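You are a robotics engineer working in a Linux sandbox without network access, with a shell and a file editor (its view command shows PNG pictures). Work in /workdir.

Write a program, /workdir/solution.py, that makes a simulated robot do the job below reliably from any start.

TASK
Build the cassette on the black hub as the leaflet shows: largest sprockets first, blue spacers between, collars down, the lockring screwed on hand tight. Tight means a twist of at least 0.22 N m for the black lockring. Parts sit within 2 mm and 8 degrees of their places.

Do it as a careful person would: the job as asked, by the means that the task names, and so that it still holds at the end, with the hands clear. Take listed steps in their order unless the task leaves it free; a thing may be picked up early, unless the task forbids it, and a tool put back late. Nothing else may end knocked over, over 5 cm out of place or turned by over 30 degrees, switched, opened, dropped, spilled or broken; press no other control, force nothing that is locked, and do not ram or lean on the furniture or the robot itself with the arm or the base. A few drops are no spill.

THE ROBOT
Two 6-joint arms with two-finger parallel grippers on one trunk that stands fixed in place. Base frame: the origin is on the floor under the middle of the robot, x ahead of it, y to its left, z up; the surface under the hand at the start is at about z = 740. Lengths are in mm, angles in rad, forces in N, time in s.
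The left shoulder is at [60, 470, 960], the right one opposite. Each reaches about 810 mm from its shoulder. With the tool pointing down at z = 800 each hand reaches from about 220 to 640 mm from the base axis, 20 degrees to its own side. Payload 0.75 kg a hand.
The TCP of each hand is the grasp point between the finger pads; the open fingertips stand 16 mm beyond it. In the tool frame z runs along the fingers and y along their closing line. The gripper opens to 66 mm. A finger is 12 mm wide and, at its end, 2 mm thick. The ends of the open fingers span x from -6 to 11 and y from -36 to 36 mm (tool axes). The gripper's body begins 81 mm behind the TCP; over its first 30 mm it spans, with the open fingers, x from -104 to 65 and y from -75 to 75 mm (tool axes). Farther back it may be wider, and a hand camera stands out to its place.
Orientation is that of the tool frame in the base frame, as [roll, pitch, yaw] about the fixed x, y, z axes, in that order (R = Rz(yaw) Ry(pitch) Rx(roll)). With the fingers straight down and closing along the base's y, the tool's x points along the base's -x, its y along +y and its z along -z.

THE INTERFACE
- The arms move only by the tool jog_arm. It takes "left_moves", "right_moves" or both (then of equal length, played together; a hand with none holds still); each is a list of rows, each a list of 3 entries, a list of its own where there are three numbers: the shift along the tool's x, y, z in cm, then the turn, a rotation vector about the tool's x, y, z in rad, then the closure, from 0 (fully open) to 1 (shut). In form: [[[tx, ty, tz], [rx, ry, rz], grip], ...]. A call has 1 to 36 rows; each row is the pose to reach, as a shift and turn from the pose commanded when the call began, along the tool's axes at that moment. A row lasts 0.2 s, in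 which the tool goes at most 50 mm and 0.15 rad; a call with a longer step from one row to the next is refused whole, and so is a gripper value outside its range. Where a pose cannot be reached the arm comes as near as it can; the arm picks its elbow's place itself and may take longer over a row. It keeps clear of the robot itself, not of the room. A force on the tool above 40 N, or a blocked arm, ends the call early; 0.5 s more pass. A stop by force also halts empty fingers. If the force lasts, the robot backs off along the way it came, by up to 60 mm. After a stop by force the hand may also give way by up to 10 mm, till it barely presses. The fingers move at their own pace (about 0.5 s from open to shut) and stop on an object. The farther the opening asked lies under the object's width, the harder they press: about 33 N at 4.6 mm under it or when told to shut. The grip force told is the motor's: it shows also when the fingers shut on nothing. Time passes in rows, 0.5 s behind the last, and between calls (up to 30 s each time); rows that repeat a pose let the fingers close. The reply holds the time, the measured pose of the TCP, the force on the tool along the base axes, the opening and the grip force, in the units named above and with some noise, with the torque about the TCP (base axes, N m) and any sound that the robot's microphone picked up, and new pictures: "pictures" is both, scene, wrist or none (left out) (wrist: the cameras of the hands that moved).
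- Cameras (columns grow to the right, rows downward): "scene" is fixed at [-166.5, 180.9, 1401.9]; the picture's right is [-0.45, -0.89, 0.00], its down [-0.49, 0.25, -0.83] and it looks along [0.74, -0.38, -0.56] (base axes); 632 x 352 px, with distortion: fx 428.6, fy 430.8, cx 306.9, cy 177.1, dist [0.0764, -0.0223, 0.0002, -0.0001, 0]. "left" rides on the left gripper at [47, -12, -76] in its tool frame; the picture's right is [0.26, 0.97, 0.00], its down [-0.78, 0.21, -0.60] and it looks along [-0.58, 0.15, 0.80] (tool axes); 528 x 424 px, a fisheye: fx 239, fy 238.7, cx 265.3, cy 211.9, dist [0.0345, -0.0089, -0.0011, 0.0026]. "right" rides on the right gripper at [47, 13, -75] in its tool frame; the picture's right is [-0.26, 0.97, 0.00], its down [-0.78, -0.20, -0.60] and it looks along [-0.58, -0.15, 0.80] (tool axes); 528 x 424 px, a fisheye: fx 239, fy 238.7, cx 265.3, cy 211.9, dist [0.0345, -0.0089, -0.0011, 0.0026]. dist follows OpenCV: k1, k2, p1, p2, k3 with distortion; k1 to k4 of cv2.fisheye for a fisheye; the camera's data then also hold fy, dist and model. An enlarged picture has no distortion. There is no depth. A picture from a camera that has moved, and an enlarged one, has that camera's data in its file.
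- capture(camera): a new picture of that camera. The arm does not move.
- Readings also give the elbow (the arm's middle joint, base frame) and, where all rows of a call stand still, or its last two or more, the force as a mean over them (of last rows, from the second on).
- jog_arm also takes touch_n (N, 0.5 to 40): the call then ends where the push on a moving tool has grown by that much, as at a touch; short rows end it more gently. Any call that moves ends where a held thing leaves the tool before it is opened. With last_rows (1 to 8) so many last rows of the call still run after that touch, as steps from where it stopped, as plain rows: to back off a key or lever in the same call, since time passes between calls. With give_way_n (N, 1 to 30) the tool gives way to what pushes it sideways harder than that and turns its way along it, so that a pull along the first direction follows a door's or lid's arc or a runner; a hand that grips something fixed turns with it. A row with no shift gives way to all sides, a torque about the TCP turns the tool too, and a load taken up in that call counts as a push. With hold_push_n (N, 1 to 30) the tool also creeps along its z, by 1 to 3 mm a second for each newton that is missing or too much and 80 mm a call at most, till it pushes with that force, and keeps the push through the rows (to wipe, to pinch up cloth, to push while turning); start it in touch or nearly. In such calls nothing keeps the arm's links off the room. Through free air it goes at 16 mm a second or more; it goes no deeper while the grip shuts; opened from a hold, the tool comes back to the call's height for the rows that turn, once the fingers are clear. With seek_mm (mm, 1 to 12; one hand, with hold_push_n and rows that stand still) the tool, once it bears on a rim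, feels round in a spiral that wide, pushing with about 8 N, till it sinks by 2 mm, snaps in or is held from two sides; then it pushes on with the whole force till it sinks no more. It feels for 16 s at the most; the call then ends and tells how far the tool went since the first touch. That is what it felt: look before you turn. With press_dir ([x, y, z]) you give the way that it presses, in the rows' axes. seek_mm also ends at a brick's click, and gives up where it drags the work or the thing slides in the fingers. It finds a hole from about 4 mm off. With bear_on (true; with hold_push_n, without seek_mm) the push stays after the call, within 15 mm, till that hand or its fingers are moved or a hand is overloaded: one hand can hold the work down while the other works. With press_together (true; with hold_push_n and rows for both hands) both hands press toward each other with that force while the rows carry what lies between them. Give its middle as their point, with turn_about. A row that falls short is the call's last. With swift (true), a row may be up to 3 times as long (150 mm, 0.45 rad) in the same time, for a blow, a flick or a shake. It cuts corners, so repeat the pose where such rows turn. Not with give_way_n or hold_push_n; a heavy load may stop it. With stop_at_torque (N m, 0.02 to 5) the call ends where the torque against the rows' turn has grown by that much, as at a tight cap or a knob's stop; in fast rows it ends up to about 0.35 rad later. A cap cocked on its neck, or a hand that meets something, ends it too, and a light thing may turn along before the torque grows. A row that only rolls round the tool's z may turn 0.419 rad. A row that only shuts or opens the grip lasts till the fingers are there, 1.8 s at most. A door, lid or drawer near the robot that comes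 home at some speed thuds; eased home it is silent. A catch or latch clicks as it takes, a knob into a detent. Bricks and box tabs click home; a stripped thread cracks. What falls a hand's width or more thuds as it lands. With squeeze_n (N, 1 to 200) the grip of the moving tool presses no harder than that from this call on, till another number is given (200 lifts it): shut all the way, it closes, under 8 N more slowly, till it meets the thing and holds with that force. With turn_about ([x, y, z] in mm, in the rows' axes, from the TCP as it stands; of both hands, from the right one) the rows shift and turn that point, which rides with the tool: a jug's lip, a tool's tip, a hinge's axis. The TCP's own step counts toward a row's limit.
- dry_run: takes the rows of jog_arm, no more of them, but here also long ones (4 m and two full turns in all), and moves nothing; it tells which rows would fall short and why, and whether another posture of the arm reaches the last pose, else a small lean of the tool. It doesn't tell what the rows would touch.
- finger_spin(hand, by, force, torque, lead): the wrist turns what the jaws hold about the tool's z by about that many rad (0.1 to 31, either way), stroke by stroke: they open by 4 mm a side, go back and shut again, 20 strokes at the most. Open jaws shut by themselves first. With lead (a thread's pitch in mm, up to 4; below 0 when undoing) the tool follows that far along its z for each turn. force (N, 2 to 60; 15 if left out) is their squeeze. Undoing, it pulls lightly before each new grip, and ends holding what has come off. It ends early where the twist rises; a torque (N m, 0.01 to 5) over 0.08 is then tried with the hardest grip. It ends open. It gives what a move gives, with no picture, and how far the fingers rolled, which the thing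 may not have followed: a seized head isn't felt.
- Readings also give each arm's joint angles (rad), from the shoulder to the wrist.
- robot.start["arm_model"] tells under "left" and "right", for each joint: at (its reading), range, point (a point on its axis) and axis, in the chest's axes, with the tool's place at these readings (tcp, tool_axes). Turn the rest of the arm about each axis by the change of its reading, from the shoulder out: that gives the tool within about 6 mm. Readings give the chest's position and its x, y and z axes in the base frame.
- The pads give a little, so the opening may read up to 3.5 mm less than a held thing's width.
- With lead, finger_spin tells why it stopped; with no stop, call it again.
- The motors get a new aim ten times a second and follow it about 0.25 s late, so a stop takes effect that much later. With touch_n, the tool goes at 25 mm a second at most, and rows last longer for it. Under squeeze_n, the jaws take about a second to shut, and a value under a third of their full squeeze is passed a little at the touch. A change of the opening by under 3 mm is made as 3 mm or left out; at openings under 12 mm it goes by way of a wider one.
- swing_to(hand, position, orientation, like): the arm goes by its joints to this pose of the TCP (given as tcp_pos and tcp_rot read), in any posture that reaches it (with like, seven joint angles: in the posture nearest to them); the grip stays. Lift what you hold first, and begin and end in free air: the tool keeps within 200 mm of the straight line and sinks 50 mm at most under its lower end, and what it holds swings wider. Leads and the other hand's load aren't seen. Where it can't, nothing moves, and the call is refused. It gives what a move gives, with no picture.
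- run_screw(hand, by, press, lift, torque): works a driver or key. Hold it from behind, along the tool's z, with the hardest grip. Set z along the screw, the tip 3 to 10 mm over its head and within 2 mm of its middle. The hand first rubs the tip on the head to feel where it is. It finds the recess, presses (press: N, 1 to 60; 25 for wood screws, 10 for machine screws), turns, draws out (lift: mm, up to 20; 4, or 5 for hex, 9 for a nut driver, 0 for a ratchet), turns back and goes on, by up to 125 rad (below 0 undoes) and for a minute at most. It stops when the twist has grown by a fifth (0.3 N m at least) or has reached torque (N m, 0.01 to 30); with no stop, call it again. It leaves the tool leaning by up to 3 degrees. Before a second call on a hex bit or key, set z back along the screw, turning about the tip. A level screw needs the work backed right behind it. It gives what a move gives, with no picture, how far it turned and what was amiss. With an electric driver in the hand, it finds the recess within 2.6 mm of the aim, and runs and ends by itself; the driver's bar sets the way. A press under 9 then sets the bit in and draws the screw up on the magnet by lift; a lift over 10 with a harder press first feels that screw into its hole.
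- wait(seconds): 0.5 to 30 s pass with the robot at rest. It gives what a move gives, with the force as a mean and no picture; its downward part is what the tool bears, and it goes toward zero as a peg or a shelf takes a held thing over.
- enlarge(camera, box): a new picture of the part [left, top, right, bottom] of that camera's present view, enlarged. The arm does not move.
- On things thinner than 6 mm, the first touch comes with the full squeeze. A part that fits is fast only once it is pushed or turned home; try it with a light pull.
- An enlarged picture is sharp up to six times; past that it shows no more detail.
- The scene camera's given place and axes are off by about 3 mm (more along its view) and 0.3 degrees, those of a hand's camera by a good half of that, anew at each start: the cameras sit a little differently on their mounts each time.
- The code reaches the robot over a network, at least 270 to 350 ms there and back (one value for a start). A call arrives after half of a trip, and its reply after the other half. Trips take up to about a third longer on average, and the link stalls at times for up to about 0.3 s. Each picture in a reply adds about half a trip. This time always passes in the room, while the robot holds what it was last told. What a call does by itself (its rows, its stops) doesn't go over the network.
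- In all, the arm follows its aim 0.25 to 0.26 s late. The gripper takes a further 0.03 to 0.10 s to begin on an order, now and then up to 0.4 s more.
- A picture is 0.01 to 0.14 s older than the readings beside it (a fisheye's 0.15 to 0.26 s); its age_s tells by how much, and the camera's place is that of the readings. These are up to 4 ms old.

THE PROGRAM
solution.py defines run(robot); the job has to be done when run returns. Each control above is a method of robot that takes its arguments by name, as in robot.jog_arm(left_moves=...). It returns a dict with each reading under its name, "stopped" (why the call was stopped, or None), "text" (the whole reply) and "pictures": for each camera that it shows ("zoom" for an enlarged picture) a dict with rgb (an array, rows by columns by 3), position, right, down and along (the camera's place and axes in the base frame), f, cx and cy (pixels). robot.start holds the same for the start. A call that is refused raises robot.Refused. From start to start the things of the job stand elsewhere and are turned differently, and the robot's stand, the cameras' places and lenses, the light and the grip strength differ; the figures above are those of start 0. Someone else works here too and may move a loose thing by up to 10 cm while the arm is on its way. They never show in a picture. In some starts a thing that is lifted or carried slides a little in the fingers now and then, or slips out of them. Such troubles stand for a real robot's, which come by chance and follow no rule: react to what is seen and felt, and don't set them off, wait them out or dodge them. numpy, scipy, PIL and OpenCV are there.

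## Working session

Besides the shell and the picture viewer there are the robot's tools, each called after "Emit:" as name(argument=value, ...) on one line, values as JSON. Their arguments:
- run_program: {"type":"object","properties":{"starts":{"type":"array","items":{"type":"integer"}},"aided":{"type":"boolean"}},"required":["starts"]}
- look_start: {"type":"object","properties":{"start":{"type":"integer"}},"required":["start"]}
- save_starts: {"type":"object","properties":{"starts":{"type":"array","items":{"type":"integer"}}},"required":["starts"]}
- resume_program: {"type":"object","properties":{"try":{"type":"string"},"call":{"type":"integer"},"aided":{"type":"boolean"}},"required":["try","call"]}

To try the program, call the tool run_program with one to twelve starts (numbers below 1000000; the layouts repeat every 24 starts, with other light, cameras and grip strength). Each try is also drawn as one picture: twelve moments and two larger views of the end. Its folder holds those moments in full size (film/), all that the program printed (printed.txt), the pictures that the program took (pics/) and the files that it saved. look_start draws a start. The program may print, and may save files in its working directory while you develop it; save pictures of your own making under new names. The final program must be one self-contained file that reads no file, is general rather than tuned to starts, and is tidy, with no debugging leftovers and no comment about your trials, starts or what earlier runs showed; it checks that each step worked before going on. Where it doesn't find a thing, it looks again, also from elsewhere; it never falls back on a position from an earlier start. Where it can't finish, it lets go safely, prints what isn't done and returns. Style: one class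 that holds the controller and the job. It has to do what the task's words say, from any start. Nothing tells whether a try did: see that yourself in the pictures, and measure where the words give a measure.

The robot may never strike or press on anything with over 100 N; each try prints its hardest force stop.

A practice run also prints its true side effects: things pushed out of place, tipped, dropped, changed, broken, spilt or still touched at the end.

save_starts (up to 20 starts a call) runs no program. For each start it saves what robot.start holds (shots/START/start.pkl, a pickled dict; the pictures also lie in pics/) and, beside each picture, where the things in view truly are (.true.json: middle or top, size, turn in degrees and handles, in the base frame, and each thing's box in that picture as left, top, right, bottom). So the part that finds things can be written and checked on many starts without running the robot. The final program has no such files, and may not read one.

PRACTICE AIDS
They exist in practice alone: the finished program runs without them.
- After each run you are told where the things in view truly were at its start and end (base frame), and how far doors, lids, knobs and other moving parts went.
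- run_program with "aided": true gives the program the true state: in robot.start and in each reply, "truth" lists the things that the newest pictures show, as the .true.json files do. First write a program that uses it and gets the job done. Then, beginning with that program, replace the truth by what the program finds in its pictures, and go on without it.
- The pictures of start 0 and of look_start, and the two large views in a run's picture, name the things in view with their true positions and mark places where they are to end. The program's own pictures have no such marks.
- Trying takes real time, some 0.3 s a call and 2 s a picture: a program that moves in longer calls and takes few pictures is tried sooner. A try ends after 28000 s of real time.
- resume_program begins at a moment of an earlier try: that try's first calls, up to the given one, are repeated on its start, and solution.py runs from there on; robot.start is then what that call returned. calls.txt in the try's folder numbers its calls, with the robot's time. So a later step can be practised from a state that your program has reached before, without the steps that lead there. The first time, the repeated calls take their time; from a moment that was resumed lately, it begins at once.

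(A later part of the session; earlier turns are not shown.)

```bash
        return self.placed(arm.lens)

    def placed(self, view):
        view.T = true_camera(view, self.errors[view.hand])
        mask_fingers(view, [corners for hand in SIDE for corners in finger_corners(self.tool(hand), self.opening(hand))])
        return view

    def zoom(self, hand, point, radius):
        """An enlarged picture of the ball of this radius about point."""
        arm = self.arms[hand]
        T = self.tool(hand) @ nudged(arm.mount, self.errors[hand][14:20])
        sight = unit(point - T[:3, 3])
        across = unit(np.cross(sight, T[:3, 1]))
        ring = level(np.arange(8) * np.pi / 4)[:, :2] @ [across, np.cross(sight, across)]
        pixels = project(arm.lens, point + radius * ring, T)
        size = np.array(arm.lens.rgb.shape[1::-1])
        box = np.r_[np.clip(pixels.min(0), 0, size - 40), np.clip(pixels.max(0), 40, size)]
        picture = self.robot.enlarge(camera=hand, box=[int(round(v)) for v in box])["pictures"]["zoom"]
        return self.placed(make_view(picture, hand, arm.q, arm.lens.balance))

    def camera_joints(self, hand, point, sight, distance, above, step):
        """All joints that put the camera so far from point, looking along sight, with point above the picture's middle."""
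        sight = unit(sight)
        across = unit(np.cross(sight, (0.3, 0.2, 0.1)))
        eye = pose(np.c_[across, np.cross(sight, across), sight], point - distance * sight)
        to_tool = turn((-above, 0, 0)) @ inverse(self.arms[hand].mount)
        options = [true_joints(hand, eye @ turn_z(angle * DEG) @ to_tool, self.errors[hand]) for angle in range(0, 360, step)]
        return [q for q in options if joint_margin(q) > 0.12 and abs(q[3]) < 2]

    def aim_camera(self, hand, point, sights, distance):
        """Brings the camera to look at point along one of these sights, the earlier ones preferred."""
        others, now, options = self.obstacles(hand), self.arms[hand].q, []
        for k, sight in enumerate(sights):
            for q in self.camera_joints(hand, point, sight, distance, 22 * DEG, 15):
                room = clearance(self.body(hand, q), others)
                if joint_margin(q) > 0.2 and room > 15:
                    options.append((min(joint_margin(q), 0.55) + min(room, 35) / 100 - 0.3 * k / len(sights)
                                    - 0.06 * np.abs(q - now).max(), q))
        if not options:
            raise InterruptedError(f"the {hand} camera has no room to look")
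        self.travel(hand, max(options, key=lambda option: option[0])[1])

    @staticmethod
    def slant_sights(hand, point, lean, first=0):
        out = outward(hand, point)
        return [lean * level(out + (first + a) * DEG) - UP for a in (0, 30, -30, 60, -60, 100, -100)]

    # ------------------------------------------------------------ finding the things on the bench

    def overview(self, names):
        """Looks over the bench, from one place after another, till one picture shows these slabs."""
        for x, y, z in ((350, -140, 1080), (400, -60, 1120), (330, -220, 1100), (300, -100, 1150)):
            self.swing("right", self.joints("right", shift(x, y, z) @ POINT_DOWN))
            view = self.look("right")
            places = find_slabs([view])
            if all(name in places for name in names):
                return view, places
        raise InterruptedError("the boards and the hub's foot are not all to be seen")

    def survey(self):
        """Finds the board, the holder and the hub's foot, and calibrates each arm on them."""
        self.swing("left", self.park_joints("left"))
        view, self.places = self.overview(SLABS)
        views = [view]
        adjust_bench(views, self.places, self.errors, (12, 8, 5, 3))
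        for hand, name in (("right", "board"), ("left", "holder")):
            point = np.r_[(self.places["foot"][:2] + self.places[name][:2]) / 2, TABLE_Z]
            out = level(outward(hand, point))
            side = np.cross(UP, out) * SIDE[hand]
            for lean, sideways, distance, roll in ((0.3, 0, 340, 0), (0.5, 0.5, 340, 1.3), (1.1, 0, 340, 0.2),
                                                   (0.5, -0.5, 340, -1.3), (0.15, 0, 300, -2.2)):
                options = self.camera_joints(hand, point, lean * out + sideways * side - UP, distance, 18 * DEG, 6)
                if options:
                    self.swing(hand, min(options, key=lambda q: abs(q[5] - roll) + 0.4 * abs(q[3])))
                    views.append(self.look(hand))
                    align_view(views[-1], self.places)
                    counts = adjust_bench(views, self.places, self.errors, (8, 4, 2.5))
            self.swing(hand, self.park_joints(hand))
            say('survey', hand, [tuple(c.values()) for c in counts])  # dev
            own = [count for view, count in zip(views, counts) if view.hand == hand]
            if sum(count[name] >= 15 and count["foot"] >= 8 for count in own) < 3:
                raise InterruptedError(f"the pictures of the {name} do not agree")
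        for name in ("board", "holder"):
            self.put_slab(name, self.places[name])

    def put_slab(self, name, place):
        self.places[name] = place
        for part in self.parts:
            if part.slab == name and part.state == "home":
                part.pose = slab_pose(place) @ part.home

    def find_slab(self, name):
        """Looks for a slab that is no longer where it was."""
        for hand in SIDE:
            self.park(hand)
        view, places = self.overview([name])
        old = self.places[name]
        place = np.r_[places[name][:2], old[2] + wrap(places[name][2] - old[2], np.pi)]
        self.put_slab(name, fit_slab(view, name, place))
        say('slab', name, self.places[name] - old)  # dev

    def find_hub(self):
        """Measures the top of the freehub and the direction of its ribs."""
        self.hub = slab_pose(self.places["foot"]) @ shift(0, 0, HUB_HEIGHT)
        top = self.hub[:3, 3]
        rounds, ribs = hub_outlines()
        for first in (0, 40, -40):
            self.aim_camera("right", top, self.slant_sights("right", top, 0.75, first), 150)
            view = self.zoom("right", top - 10 * UP, 36)
            T = match(view, rounds, deeper(view, self.hub, np.arange(-9, 9.1, 1.5)), 10)
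            T = match(view, ribs, [T @ turn_z(k * DEG) for k in range(-20, 20, 2)], 0.4)
            T, share = refine([view], np.vstack([rounds, ribs]), T, [2, 2, 2, 0, 0, 0.05])
            say('hub', T[:3, 3], (inverse(self.hub) @ T)[:3, 3], rotvec(inverse(self.hub) @ T) / DEG, share)  # dev
            if share > 0.45:
                self.hub = T
                return
        raise InterruptedError("the freehub is not to be seen over its foot")

    def see_hub(self, view, covers):
        """The hub's pose as this view shows it behind these covers and the parts on it, and how well it fits."""
        view.covers = covers + [part_cover(part, part.pose) for part in self.parts if part.state == "fitted"][-3:]
        outline = np.vstack(hub_outlines())
        T = match(view, outline, deeper(view, self.hub, np.arange(-6, 6.1, 2)), 9)
        return refine([view], outline, T, [2, 2, 2, 0.001, 0.001, 0.001])
E
cat > src/n_job.py <<'E'

    # ------------------------------------------------------------ picking a part up

    @staticmethod
    def own_grasps(part):
        """The grasps with which the part can be slid on the hub."""
        if part.hand == "left":
            width = part.height if part.teeth == 30 else PLATE
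            return [Record(T=T, kind="face", width=width, spread=part.height + 18, back=part.radius - part.grip + 15)
                    for T in face_grasps(part)]
        beyond = {"spacer": 3.0, "sprocket": 1.2, "lockring": -0.5}[part.kind]
        headings = range(0, 360, 10)
        if part.kind == "spacer" and part.state == "home":
            headings = [a for a in headings if abs(wrap(a, 180)) <= 40]
        width = 2 * part.radius
        return [Record(T=rim_grasp(part, a * DEG, beyond), kind="rim", width=width, spread=min(width + 16, OPEN_WIDTH), back=30)
                for a in headings]

    def best_heading(self, part, T, others):
        """The turn about the hub, in steps of one spline, that suits the grasp T best, with its ease."""
        opening = 10 if part.hand == "left" else 2 * part.radius
        return max((self.ease(part.hand, self.hub @ shift(0, 0, -5) @ turn_z(a) @ T, others, opening), a)
                   for a in np.arange(0, 360, 40 if part.teeth else 10) * DEG)

    def best_grasp(self, part, hand, grasps, near=None):
        """The grasp that suits the arm best both where the part is and at the hub; with near, one close to that pose."""
        others, at_hub = self.obstacles(hand, but=[part.name]), self.obstacles(hand, but=[part.name], hub=False)
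        best, best_score = None, 0.0
        for grasp in grasps:
            T = part.pose @ grasp.T
            if near is not None and np.linalg.norm(rotvec(inverse(near) @ T)) > 25 * DEG:
                continue
            here = min(self.ease(hand, U, others, grasp.spread) for U in (T, T @ shift(0, 0, -grasp.back)))
            if here > 0:
                there = self.best_heading(part, grasp.T, at_hub)[0]
                score = min(here, there) + 0.2 * here * there
                if there > 0 and score > best_score:
                    best, best_score = grasp, score
                    best.eases = here, there  # dev
        if best is None:
            raise InterruptedError(f"there is no room to grip the {part.name}")
        say('  grasp', np.array(best.eases))  # dev
        return best

    def look_close(self, part, hand, grasp):
        """Measures the part from beside the place where the fingers start toward it.  False if it is not there."""
        ready = part.pose @ grasp.T @ shift(0, 0, -grasp.back)
        poses = [ready, ready @ shift(15, 0, -15)]
        if grasp.kind == "face":
            others = self.obstacles(hand)
            poses = [ready @ shift(0, y, -back) for y in (-90, 110, -60, 80) for back in (0, 30)]
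            eases = [min(self.ease(hand, T, others, grasp.spread), 0.4) - 0.03 * k for k, T in enumerate(poses)]
            poses = [poses[k] for k in np.argsort(eases)[::-1] if eases[k] > -0.2][:2]
        for T in poses:
            self.travel(hand, self.joints(hand, T))
            view = self.zoom(hand, part.pose[:3, 3], part.radius + 12)
            tilt = 0.002 if part.state == "home" and part.slab == "board" else 0.01
            found, share = find_part(view, part, deeper(view, part.pose, (-5, 0, 5)), 10, 20, [2, 2, 2, tilt, tilt])
            say('  close', (inverse(part.pose) @ found)[:3, 3], rotvec(inverse(part.pose) @ found) / DEG, share)  # dev
            keep(view, 'close', part, found)  # dev
            if share > GOOD_FIT:
                part.pose = found
                return True
        return False

    def take(self, part, hand, grasp):
        """Moves the open fingers onto the part and shuts them."""
        arm, goal = self.arms[hand], part.pose @ grasp.T
        if grasp.kind == "face":
            self.glide(hand, goal @ shift(0, 0, -grasp.back), 12)
        self.glide(hand, goal @ shift(0, 0, -3), 4)
        self.settle(hand, goal, (0, 0, FINGER_END), 0.7, (-2, 2) if grasp.kind == "face" else (-0.6, 0.6))
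        opening = self.grip(hand, 0)
        say('  gripped', opening, self.reply[hand + '_gripper_force'], (inverse(goal) @ self.tool(hand))[:3, 3])  # dev
        if not max(0.25, grasp.width - 3.5) < opening < grasp.width + 1.5:
            self.grip(hand, grasp.spread)
            self.glide(hand, goal @ shift(0, 0, -grasp.back), 5)
            raise InterruptedError(f"the fingers missed the {part.name}")
        arm.load, arm.held, arm.width, part.state = part, inverse(self.tool(hand)) @ part.pose, opening, "held"

    def fetch(self, part):
        """Takes the part from its slot or its peg."""
        hand = part.hand
        self.park(OTHER[hand])
        for looked_again in (False, True):
            grasp = self.best_grasp(part, hand, self.own_grasps(part))
            planned = part.pose @ grasp.T
            self.grip(hand, grasp.spread)
            if self.look_close(part, hand, grasp):
                break
            if looked_again:
                part.state = "lost"
                raise InterruptedError(f"the {part.name} is not in its place")
            self.find_slab(part.slab)
            self.park(OTHER[hand])
        self.take(part, hand, self.best_grasp(part, hand, self.own_grasps(part), near=planned))
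        self.glide(hand, shift(0, 0, 55 if part.slab == "holder" else 30) @ self.tool(hand), 6)

    # ------------------------------------------------------------ sliding a part on

    def over_hub(self, part, gap):
        """The tool's pose that holds the part in line with the splines, its underside gap mm over the hub's top."""
        return part.target @ shift(0, 0, gap + part.height / 2) @ inverse(self.arms[part.hand].held)

    def offset(self, part):
        """Where the middle of the held part's underside is, from the hub's top."""
        return carry(inverse(part.target) @ self.tool(part.hand) @ self.arms[part.hand].held, (0, 0, -part.height / 2))

    def measure_held(self, part, reach):
        """Finds the held part and the hub in one picture of the right camera."""
        arm, tool = self.arms[part.hand], self.tool(part.hand)
        guess = tool @ arm.held
        centre = guess[:3, 3] - (14 if part.kind == "lockring" else 4) * UP
        view = self.zoom("right", centre, max(part.radius + 5 + reach / 2, 34))
        view.covers = [hub_cover(self.hub)]
        T, share = find_part(view, part, deeper(view, guess, (-2, 0, 2)), reach, 4, [2, 2, 2, 0.01, 0.01])
        if share < 0.4:
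            say('    poor', share)  # dev
            pivots = [0] if part.hand == "left" else range(-20, 21, 10)
            guesses = [U for a in pivots for U in deeper(view, tool @ pivoted(arm.held, a * DEG), (-5, 0, 5))]
            T, share = max((T, share), find_part(view, part, guesses, 15, 20, [3, 3, 3, 0.05, 0.05]), key=lambda fit: fit[1])
        hub, hub_share = self.see_hub(view, [part_cover(part, T)])
        keep(view, 'held', part, T, hub)  # dev
        say('  held', (inverse(guess) @ T)[:3, 3], rotvec(inverse(guess) @ T) / DEG, share, 'hub', hub[:3, 3] - self.hub[:3, 3], hub_share)  # dev
        if share < GOOD_FIT:
            raise InterruptedError(f"the {part.name} is not to be seen in the fingers")
        arm.held = inverse(tool) @ T
        if hub_share > 0.3:
            part.target = hub @ turn_z(part.heading)
        say('       off', self.offset(part), rotvec(inverse(part.target) @ T) / DEG)  # dev
        return hub_share > 0.3

    def bring(self, part):
        """Carries the part over the hub and measures both."""
        hand, arm = part.hand, self.arms[part.hand]
        gap = 30 if part.kind == "lockring" else 14
        there = (inverse(self.hub) @ self.tool(hand) @ arm.held)[:3, 3]
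        if np.linalg.norm(there[:2]) < 25 and there[2] < gap:
            self.glide(hand, shift(0, 0, gap + part.height - there[2]) @ self.tool(hand), 3)
        self.park(OTHER[hand])
        for first in (0, 90):
            ease, part.heading = self.best_heading(part, inverse(arm.held), self.obstacles(hand, hub=False))
            say('  heading', ease)  # dev
            part.target = self.hub @ turn_z(part.heading)
            self.travel(hand, self.joints(hand, self.over_hub(part, gap + 12)))
            self.glide(hand, self.over_hub(part, gap), 3)
            if hand == "left":
                top = self.hub[:3, 3]
                self.aim_camera("right", top + 5 * UP, [-UP] + self.slant_sights("right", top, 0.15, first), 150)
            if self.measure_held(part, 10):
                return
        raise InterruptedError("the freehub is not to be seen")

    def line_up(self, part):
        hand, middle = part.hand, self.arms[part.hand].held[:3, 3]
        self.glide(hand, self.over_hub(part, 8), 2)
        self.settle(hand, self.over_hub(part, 0), middle, 0.8, (2, 9), 5, 6)
        self.rest(hand)
        self.measure_held(part, 3)
        self.settle(hand, self.over_hub(part, -0.5), middle, 0.3, (0.5, 6), 3, 18)

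    def press(self, part, depth, shifts):
        """Lowers the part by the shoulder alone till it would be depth mm deep, through these (x, y, twist) shifts."""
        hand, held = part.hand, self.arms[part.hand].held
        touch = self.over_hub(part, -0.5)
        higher = true_tool(hand, self.joints(hand, touch) - SHOULDER, self.errors[hand])
        sink = SHOULDER / (higher @ held - touch @ held)[2, 3]
        start, aims = -self.offset(part)[2], []
        for k, (x, y, twist) in enumerate(shifts):
            T = part.target @ shift(x, y, part.height / 2 - 0.5) @ turn_z(twist) @ inverse(held)
            q = self.joints(hand, T) + sink * (min(start + k + 1, depth) - 0.5)
            aims.append(self.leading_aim(hand, q, SHOULDER * 10))
        self.play(hand, aims)
        say('  pressed', self.offset(part), self.reply[hand + '_ft_force'], self.opening(hand))  # dev

    def entered(self, part):
        """Whether the held part is past the chamfers at the top of the hub."""
        return self.offset(part)[2] < max(-3.0, 0.65 * part.bottom)

    def enter(self, part):
        """Presses the part onto the splines, with small circles if it does not go by itself."""
        self.press(part, 8, [(0, 0, 0)] * 12)
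        centre, angles = np.zeros(2), np.arange(1, 13) * np.pi / 5
        fade = np.minimum(1, np.arange(11, -1, -1) / 2)
        for radius in (1.0, 1.5, 2.0):
            if self.entered(part):
                break
            centre = 0.7 * centre - 2 * self.offset(part)[:2]
            circle_shifts = centre + radius * fade[:, None] * level(angles)[:, :2]
            self.press(part, 8, np.c_[circle_shifts, fade * radius * DEG * np.sin(2 * angles)])
        self.measure_held(part, 3)
        return self.entered(part) and np.linalg.norm(self.offset(part)[:2]) < 1.5

    def slide_on(self, part):
        hand, arm = part.hand, self.arms[part.hand]
        self.bring(part)
        mark(self, 'brought ' + part.name)  # dev
        for _ in range(3):
            self.line_up(part)
            if self.enter(part):
                break
        else:
            raise InterruptedError(f"the {part.name} does not go onto the hub")
        if self.offset(part)[2] > part.release + 1:
            self.glide(hand, self.over_hub(part, part.release), 1.5, rest=False)
            say('  lowered', part.release, self.offset(part), self.reply[hand + '_ft_force'])  # dev
        depth = self.offset(part)[2]
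        arm.load, part.state = None, "fitted"
        part.pose = self.hub @ turn_z(part.heading) @ shift(0, 0, part.bottom + part.height / 2)
        if hand == "left":
            self.grip(hand, arm.width + 8)
            self.glide(hand, self.tool(hand) @ shift(0, 0, part.grip - 72), 4)
        else:
            self.grip(hand, arm.width + 12)
            self.glide(hand, shift(0, 0, 14 - depth) @ self.tool(hand), 4)

    def height_over_seat(self, part):
        """How far the highest side of the part on the hub is above its seat; None if the part cannot be made out."""
        top = self.hub[:3, 3]
        view = self.zoom("right", top + part.bottom * UP / 2, max(part.radius + 8, 38))
        hub, hub_share = self.see_hub(view, [])
        hub = hub if hub_share > 0.3 else self.hub
        view.covers = [hub_cover(hub)]
        seat = hub @ inverse(self.hub) @ part.pose
        guesses = [shift(0, 0, z) @ seat for z in np.arange(-1, 2 - part.bottom)]
        T, share = find_part(view, part, guesses, 0.3, 1, [0.4, 0.4, 2, 0.05, 0.05])
        keep(view, 'seat', part, T, hub)  # dev
        off = inverse(seat) @ T
        say('  seat', off[:3, 3], rotvec(off) / DEG, share, 'hub', hub[:3, 3] - self.hub[:3, 3], hub_share)  # dev
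        return off[2, 3] + 17 * np.linalg.norm(rotvec(off)[:2]) if share > 0.2 else None

    def check_seat(self, part):
        top = self.hub[:3, 3]
        if part.hand == "left":
            self.park("left")
            self.aim_camera("right", top - 10 * UP, self.slant_sights("right", top, 0.6), 150)
        self.height_over_seat(part)

    # ------------------------------------------------------------ screwing the lockring on

    def see_lockring(self, ring):
        view = self.zoom("right", ring.pose[:3, 3], 30)
        T, share = find_part(view, ring, deeper(view, ring.pose, (-2, 0, 2)), 5, 0, [2, 2, 2, 0.01, 0.01])
        keep(view, 'ring', ring, T)  # dev
        say('  ring', (inverse(ring.target) @ T)[:3, 3], rotvec(inverse(ring.target) @ T) / DEG, share)  # dev
        if share < GOOD_FIT:
            raise InterruptedError("the lockring is not to be seen on the hub")
        ring.pose = T
        return (inverse(ring.target) @ T)[2, 3]

    def round_lockring(self, ring, angle, lift=0.0):
        """The tool across the lockring's head, turned by angle degrees from the way that the arm points."""
        middle = ring.pose[:3, 3]
        return pose(p=middle + lift * UP) @ rim_grasp(ring, outward("right", middle) + angle * DEG, -3.0)

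    def sweep(self, ring, start, end, lift, rest=True):
        """Turns the tool about the hub's axis; returns the twist that the wrist then feels (N m)."""
        angles = np.linspace(start, end, int(abs(end - start) / 7) + 2)[1:]
        self.follow("right", [self.joints("right", self.round_lockring(ring, a, lift)) for a in angles], rest)
        return -np.dot(self.reply["right_moment"], self.tool("right")[:3, 2])

    def tighten(self, ring):
        """Runs the lockring down with a light grip, which slips at the end, then twists it home with a firm one."""
        self.glide("right", self.round_lockring(ring, 0), 3)
        self.sweep(ring, 0, STROKE, 0)
        lift, firm = 0.0, False
        for stroke in range(20):
            if stroke % 3 == 0 or firm:
                height = self.see_lockring(ring)
            low = (self.round_lockring(ring, STROKE) - self.tool("right"))[2, 3]
            lift += 0.6 * low
            self.settle("right", self.round_lockring(ring, STROKE), (0, 0, FINGER_END), 1.5, (-1.2, 1.5))
            opening = self.grip("right", 0, 200 if firm else 20)
            if abs(opening - 2 * ring.radius + 1) > 2.5:
                self.grip("right", 52)
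                raise InterruptedError("the fingers missed the lockring")
            angle, twist = STROKE, 0.0
            while angle > -STROKE and twist < TIGHT:
                step = 4 if firm else 2 * STROKE
                angle, twist = angle - step, self.sweep(ring, angle, angle - step, lift - 1.5, rest=False)
                say('  stroke', stroke, angle, twist, low, self.reply['right_ft_force'][2], self.reply.get('heard'))  # dev
            self.grip("right", 52)
            self.sweep(ring, angle, STROKE, lift)
            if firm and twist >= TIGHT:
                return self.see_lockring(ring)
            firm = twist > 0.17 or height < 1.6
        raise InterruptedError("the lockring does not get tight")

    # ------------------------------------------------------------ the job

    def mount(self, part):
        if part.state == "lost":
            raise RuntimeError(f"the {part.name} is lost")
        if part.state == "home":
            self.fetch(part)
        if part.state == "held":
            self.slide_on(part)
        if part.kind == "lockring":
            self.tighten(part)
        else:
            self.check_seat(part)
        mark(self, 'done ' + part.name)  # dev

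    @staticmethod
    def insist(step, *arguments):
        for _ in range(5):
            try:
                return step(*arguments)
            except InterruptedError as trouble:
                print("Trying again:", trouble)
                say("TROUBLE", trouble)  # dev
                reason = trouble
        raise RuntimeError(reason)

    def build(self):
        try:
            for hand in SIDE:
                self.fix_aim(hand, self.arms[hand].q)
            self.insist(self.survey)
            self.insist(self.find_hub)
            mark(self, 'surveyed')  # dev
            for part in self.parts:
                self.insist(self.mount, part)
            self.glide("right", shift(0, 0, 30) @ self.tool("right"), 5)
            print("The cassette is built and its lockring is tight.")
        except RuntimeError as reason:
            print("Not done:", reason)
        for hand in SIDE:
            self.park(hand)


def run(robot):
    CassetteJob(robot).build()
E
python3 - <<'E'
s=open('src/m_job.py').read()
s=s.replace("GOOD_FIT = 0.25\n","GOOD_FIT = 0.25  # the share of an outline that a picture has to confirm\nSTROKE = 55  # degrees that the hand turns to either side when it screws\nTIGHT = 0.42  # N m at the wrist, whose own friction is part of it\n")
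open('src/m_job.py','w').write(s)
s=open('src/b_geom.py').read()
s=s.replace('''def links(hand, q):''','''def outward(hand, point):
    """The heading from the shoulder to point."""
    return np.arctan2(*(point - shoulder(hand))[1::-1])


def links(hand, q):''')
open('src/b_geom.py','w').write(s)
s=open('src/e_parts.py').read()
s=s.replace('''# ---------------------------------------------------------------- room to move

FINGER_END = 16.0
OPEN_WIDTH = 66.0
''','''def pivoted(held, angle):
    """A held part's pose after it has turned about the fingers' closing line."""
    return pose(turn_y(angle)[:3, :3] @ held[:3, :3], held[:3, 3])


# ---------------------------------------------------------------- room to move

''').replace("PLATE = 1.8\n","PLATE = 1.8\nFINGER_END = 16.0\nOPEN_WIDTH = 66.0\n")
open('src/e_parts.py','w').write(s)
s=open('src/d_bench.py').read()
s=s.replace('''def adjust_bench(''','''def fit_slab(view, name, place):
    """Refines a slab's place in a view whose own place is known."""
    for reach in (10, 6, 3):
        edges = slab_edges(view, name, place, reach)
        place = place + solve(lambda x: edge_misses(view, carry(slab_pose(place + x), edges.points), edges),
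                              np.zeros(3), np.array([20, 20, 0.2]), 0.4 + reach / 5)
    return place


def adjust_bench(''')
open('src/d_bench.py','w').write(s)
E
cat > src/z_dev.py <<'E'


import pickle, traceback, time
np.set_printoptions(linewidth=200, suppress=True, precision=2)
LOG = []
OUT = open('dev.txt', 'w')
def say(*a):
    print(*[round(float(x), 2) if isinstance(x, (float, np.floating)) else x for x in a], file=OUT, flush=True)
class Spy:
    def __init__(self, robot):
        self._r = robot; self.start = robot.start; self.Refused = robot.Refused; self.n = 0
    def __getattr__(self, name):
        def call(**k):
            r = getattr(self._r, name)(**k); self.n += 1
            LOG.append((name, k, {a: b for a, b in r.items() if a not in ('text', 'pictures')}))
            if r.get('stopped') or any('reach' in a for a in r): say('call', self.n, name, 't', r.get('t'), 'STOP', r.get('stopped'), [(a, r[a]) for a in r if 'reach' in a], r.get('left_tcp_pos'), r.get('right_tcp_pos'))
            if r.get('heard'): say('call', self.n, 'heard', r['heard'])
            return r
        return call
VIEWS = []
T0 = time.time()
def keep(view, tag, part=None, T=None, hub=None):
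    d = next((d for d in VIEWS[::-1] if d['id'] == id(view)), None)
    if d is not None: d.update(tag=tag, part=part and part.name, fit=T, hub=hub, covers=view.covers, guess=None if part is None else part.pose)
def mark(job, name):
    say('##', name, 'call', job.robot.n, 't', job.reply.get('t'), 'real', int(time.time() - T0))
    state = {k: v for k, v in vars(job).items() if k != 'robot' and not callable(v)}
    state['reply'] = {k: v for k, v in job.reply.items() if k != 'pictures'}
    state['arms'] = {h: Record(**vars(a)) for h, a in job.arms.items()}
    for a in state['arms'].values():
        if hasattr(a, 'lens'): a.lens = Record(**{**vars(a.lens), 'rgb': np.zeros(a.lens.rgb.shape, bool)[..., :1], 'free': None, 'maps': None})
    pickle.dump(state, open('state_%d.pkl' % job.robot.n, 'wb'))
def dev(job_steps, resume=None):
    def run(robot):
        if resume:
            job = CassetteJob.__new__(CassetteJob); vars(job).update(pickle.load(open('/workdir/runs/%s/state_%d.pkl' % resume, 'rb')))
            job.robot = Spy(robot); job.robot.n = resume[1]
        else:
            job = CassetteJob(Spy(robot))
        def placed(v, _f=job.placed):
            v = _f(v); d = {k: x for k, x in vars(v).items() if k not in ('free', 'maps')}; d['rgb'] = np.clip(v.rgb * v.balance + 0.5, 0, 255).astype('u1'); d['call'] = job.robot.n
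            d['tools'] = {h: job.tool(h) for h in SIDE}; d['open'] = {h: job.reply[h + '_opening'] for h in SIDE}; d['id'] = id(v)
            VIEWS.append(d); return v
        job.placed = placed
        try:
            job_steps(job)
        except Exception:
            print(traceback.format_exc()[-1500:]); say('CRASH', traceback.format_exc()[-1500:])
        say('## end call', job.robot.n, 't', job.reply.get('t'), 'real', int(time.time() - T0))
        pickle.dump(dict(log=LOG, views=VIEWS, errors=job.errors, places=job.places, hub=job.hub), open('log.pkl', 'wb'))
    return run
run = dev(CassetteJob.build)
E
cat > fake.py <<'E'
"""Kinematic stand-in robot for planning checks."""
import core, sys, time, numpy as np, pickle
from core import *
from lay import layout
np.set_printoptions(linewidth=200, suppress=True, precision=2)
LOGS=[]
def say(*a): LOGS.append(' '.join(str(round(float(x),2)) if isinstance(x,(float,np.floating)) else str(x) for x in a))
core.say=say
class Fake(CassetteJob):
    def __init__(s,k):
        st=pickle.load(open(f'/workdir/shots/{k}/start.pkl','rb'))
        CassetteJob.__init__(s,Record(start=st)); L=layout(k); s.reply=dict(st); s.rows=0; s.worst=[]; s.carry=0
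        for n,t in (('board','peg board'),('holder','sprocket holder')):
            s.put_slab(n,np.array([*L[t]['centre'][:2],L[t]['yaw']*DEG]))
        s.places['foot']=np.array([510,-105,-np.pi/2]); s.hub=slab_pose(s.places['foot'])@shift(0,0,HUB_HEIGHT)
        for h in SIDE: s.arms[h].q=s.arms[h].aim=s.park_joints(h)
    def follow(s,hand,path,rest=True):
        for q in path: assert joint_margin(q)>0.02,(hand,q/DEG)
        a=s.arms[hand]
        if a.load: s.carry+=np.linalg.norm(np.diff([forward(hand,q)[:3,3] for q in [a.q]+path],axis=0),axis=1).sum()
        a.q=path[-1]; s.rows+=len(path)+6
    def settle(s,hand,goal,point,sideways,heights,lift=0,tries=12): s.arms[hand].q=s.joints(hand,shift(0,0,lift)@goal)
    def rest(s,hand): pass
    def take(s,part,hand,grasp): s.w=grasp.width-0.5; CassetteJob.take(s,part,hand,grasp)
    def grip(s,hand,width,squeeze=200):
        s.reply[hand+'_opening']=width if width else s.w; return s.opening(hand)
    def zoom(s,hand,point,radius):
        a=s.arms[hand]; return Record(T=s.tool(hand)@a.mount)
    def see_hub(s,view,covers): return s.hub,0.7
    def press(s,part,depth,shifts): s.arms[part.hand].q=s.joints(part.hand,s.over_hub(part,max(-4,part.bottom)))
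    def height_over_seat(s,part): return 0
    def tighten(s,ring):
        for a in (-STROKE,0,STROKE): say('  ring margin',joint_margin(s.joints('right',s.round_lockring(ring,a))))
core.find_part=lambda view,part,guesses,*a:(guesses[len(guesses)//2],0.6)
if __name__=='__main__':
  for k in map(int,sys.argv[1:]):
    j=Fake(k); t0=time.time(); print('== layout',k,j.places['holder'],j.places['board'])
    for p in j.parts:
        LOGS.clear(); c=j.carry
        try: j.mount(p)
        except Exception as e: print('   FAIL',repr(e)); p.state='fitted'; j.arms[p.hand].load=None
        print('  ',p.name.ljust(18),'carry',int(j.carry-c),'|'.join(l.strip() for l in LOGS if any(w in l for w in('grasp','lacks','heading','margin'))))
    print('   rows',j.rows,'cpu',round(time.time()-t0))
E
python3 build.py src/z_dev.py && python3 fake.py 0 1
```

```text
== layout 0 [418.    56.    -1.31] [ 457.   -287.     -1.71]
   sprocket cluster   carry 574 grasp [0.49 0.33]|grasp [0.49 0.33]|heading 0.33
   first spacer       carry 398 grasp [0.81 0.77]|grasp [0.81 0.77]|heading 0.77
   21-tooth sprocket  carry 579 grasp [0.8  0.33]|grasp [0.8  0.33]|heading 0.33
   second spacer      carry 385 grasp [0.81 0.77]|grasp [0.81 0.77]|heading 0.77
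   19-tooth sprocket  carry 587 grasp [0.22 0.24]|grasp [0.22 0.24]|heading 0.24
   third spacer       carry 430 grasp [0.87 0.77]|grasp [0.87 0.77]|heading 0.77
   17-tooth sprocket  carry 462 grasp [0.87 0.34]|grasp [0.87 0.34]|heading 0.34
   15-tooth sprocket  carry 417 grasp [0.56 0.34]|grasp [0.56 0.34]|heading 0.34
   13-tooth sprocket  carry 420 grasp [0.74 0.74]|grasp [0.74 0.74]|heading 0.74
   11-tooth sprocket  carry 364 grasp [0.86 0.78]|grasp [0.86 0.78]|heading 0.78
   lockring           carry 396 grasp [0.84 0.78]|grasp [0.84 0.78]|heading 0.78|ring margin 0.45|ring margin 0.56|ring margin 0.45
   rows 2188 cpu 7
== layout 1 [460.    52.    -2.06] [ 465.  -334.    -1.5]
   sprocket cluster   carry 521 grasp [0.78 0.35]|grasp [0.78 0.35]|heading 0.35
   first spacer       carry 363 grasp [0.86 0.77]|grasp [0.86 0.77]|heading 0.77
   21-tooth sprocket  carry 476 grasp [0.68 0.35]|grasp [0.68 0.35]|heading 0.35
   second spacer      carry 413 grasp [0.8  0.77]|grasp [0.8  0.77]|heading 0.77
   19-tooth sprocket  carry 411 grasp [0.64 0.34]|grasp [0.64 0.34]|heading 0.34
   third spacer       carry 477 grasp [0.88 0.77]|grasp [0.88 0.77]|heading 0.77
   17-tooth sprocket  carry 514 grasp [0.6  0.34]|grasp [0.6  0.34]|heading 0.34
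   15-tooth sprocket  carry 410 grasp [0.7  0.34]|grasp [0.7  0.34]|heading 0.34
   13-tooth sprocket  carry 421 grasp [0.76 0.76]|grasp [0.76 0.76]|heading 0.76
   11-tooth sprocket  carry 445 grasp [0.88 0.78]|grasp [0.88 0.78]|heading 0.78
   lockring           carry 433 grasp [0.81 0.78]|grasp [0.81 0.78]|heading 0.78|ring margin 0.45|ring margin 0.56|ring margin 0.45
   rows 2124 cpu 6
```

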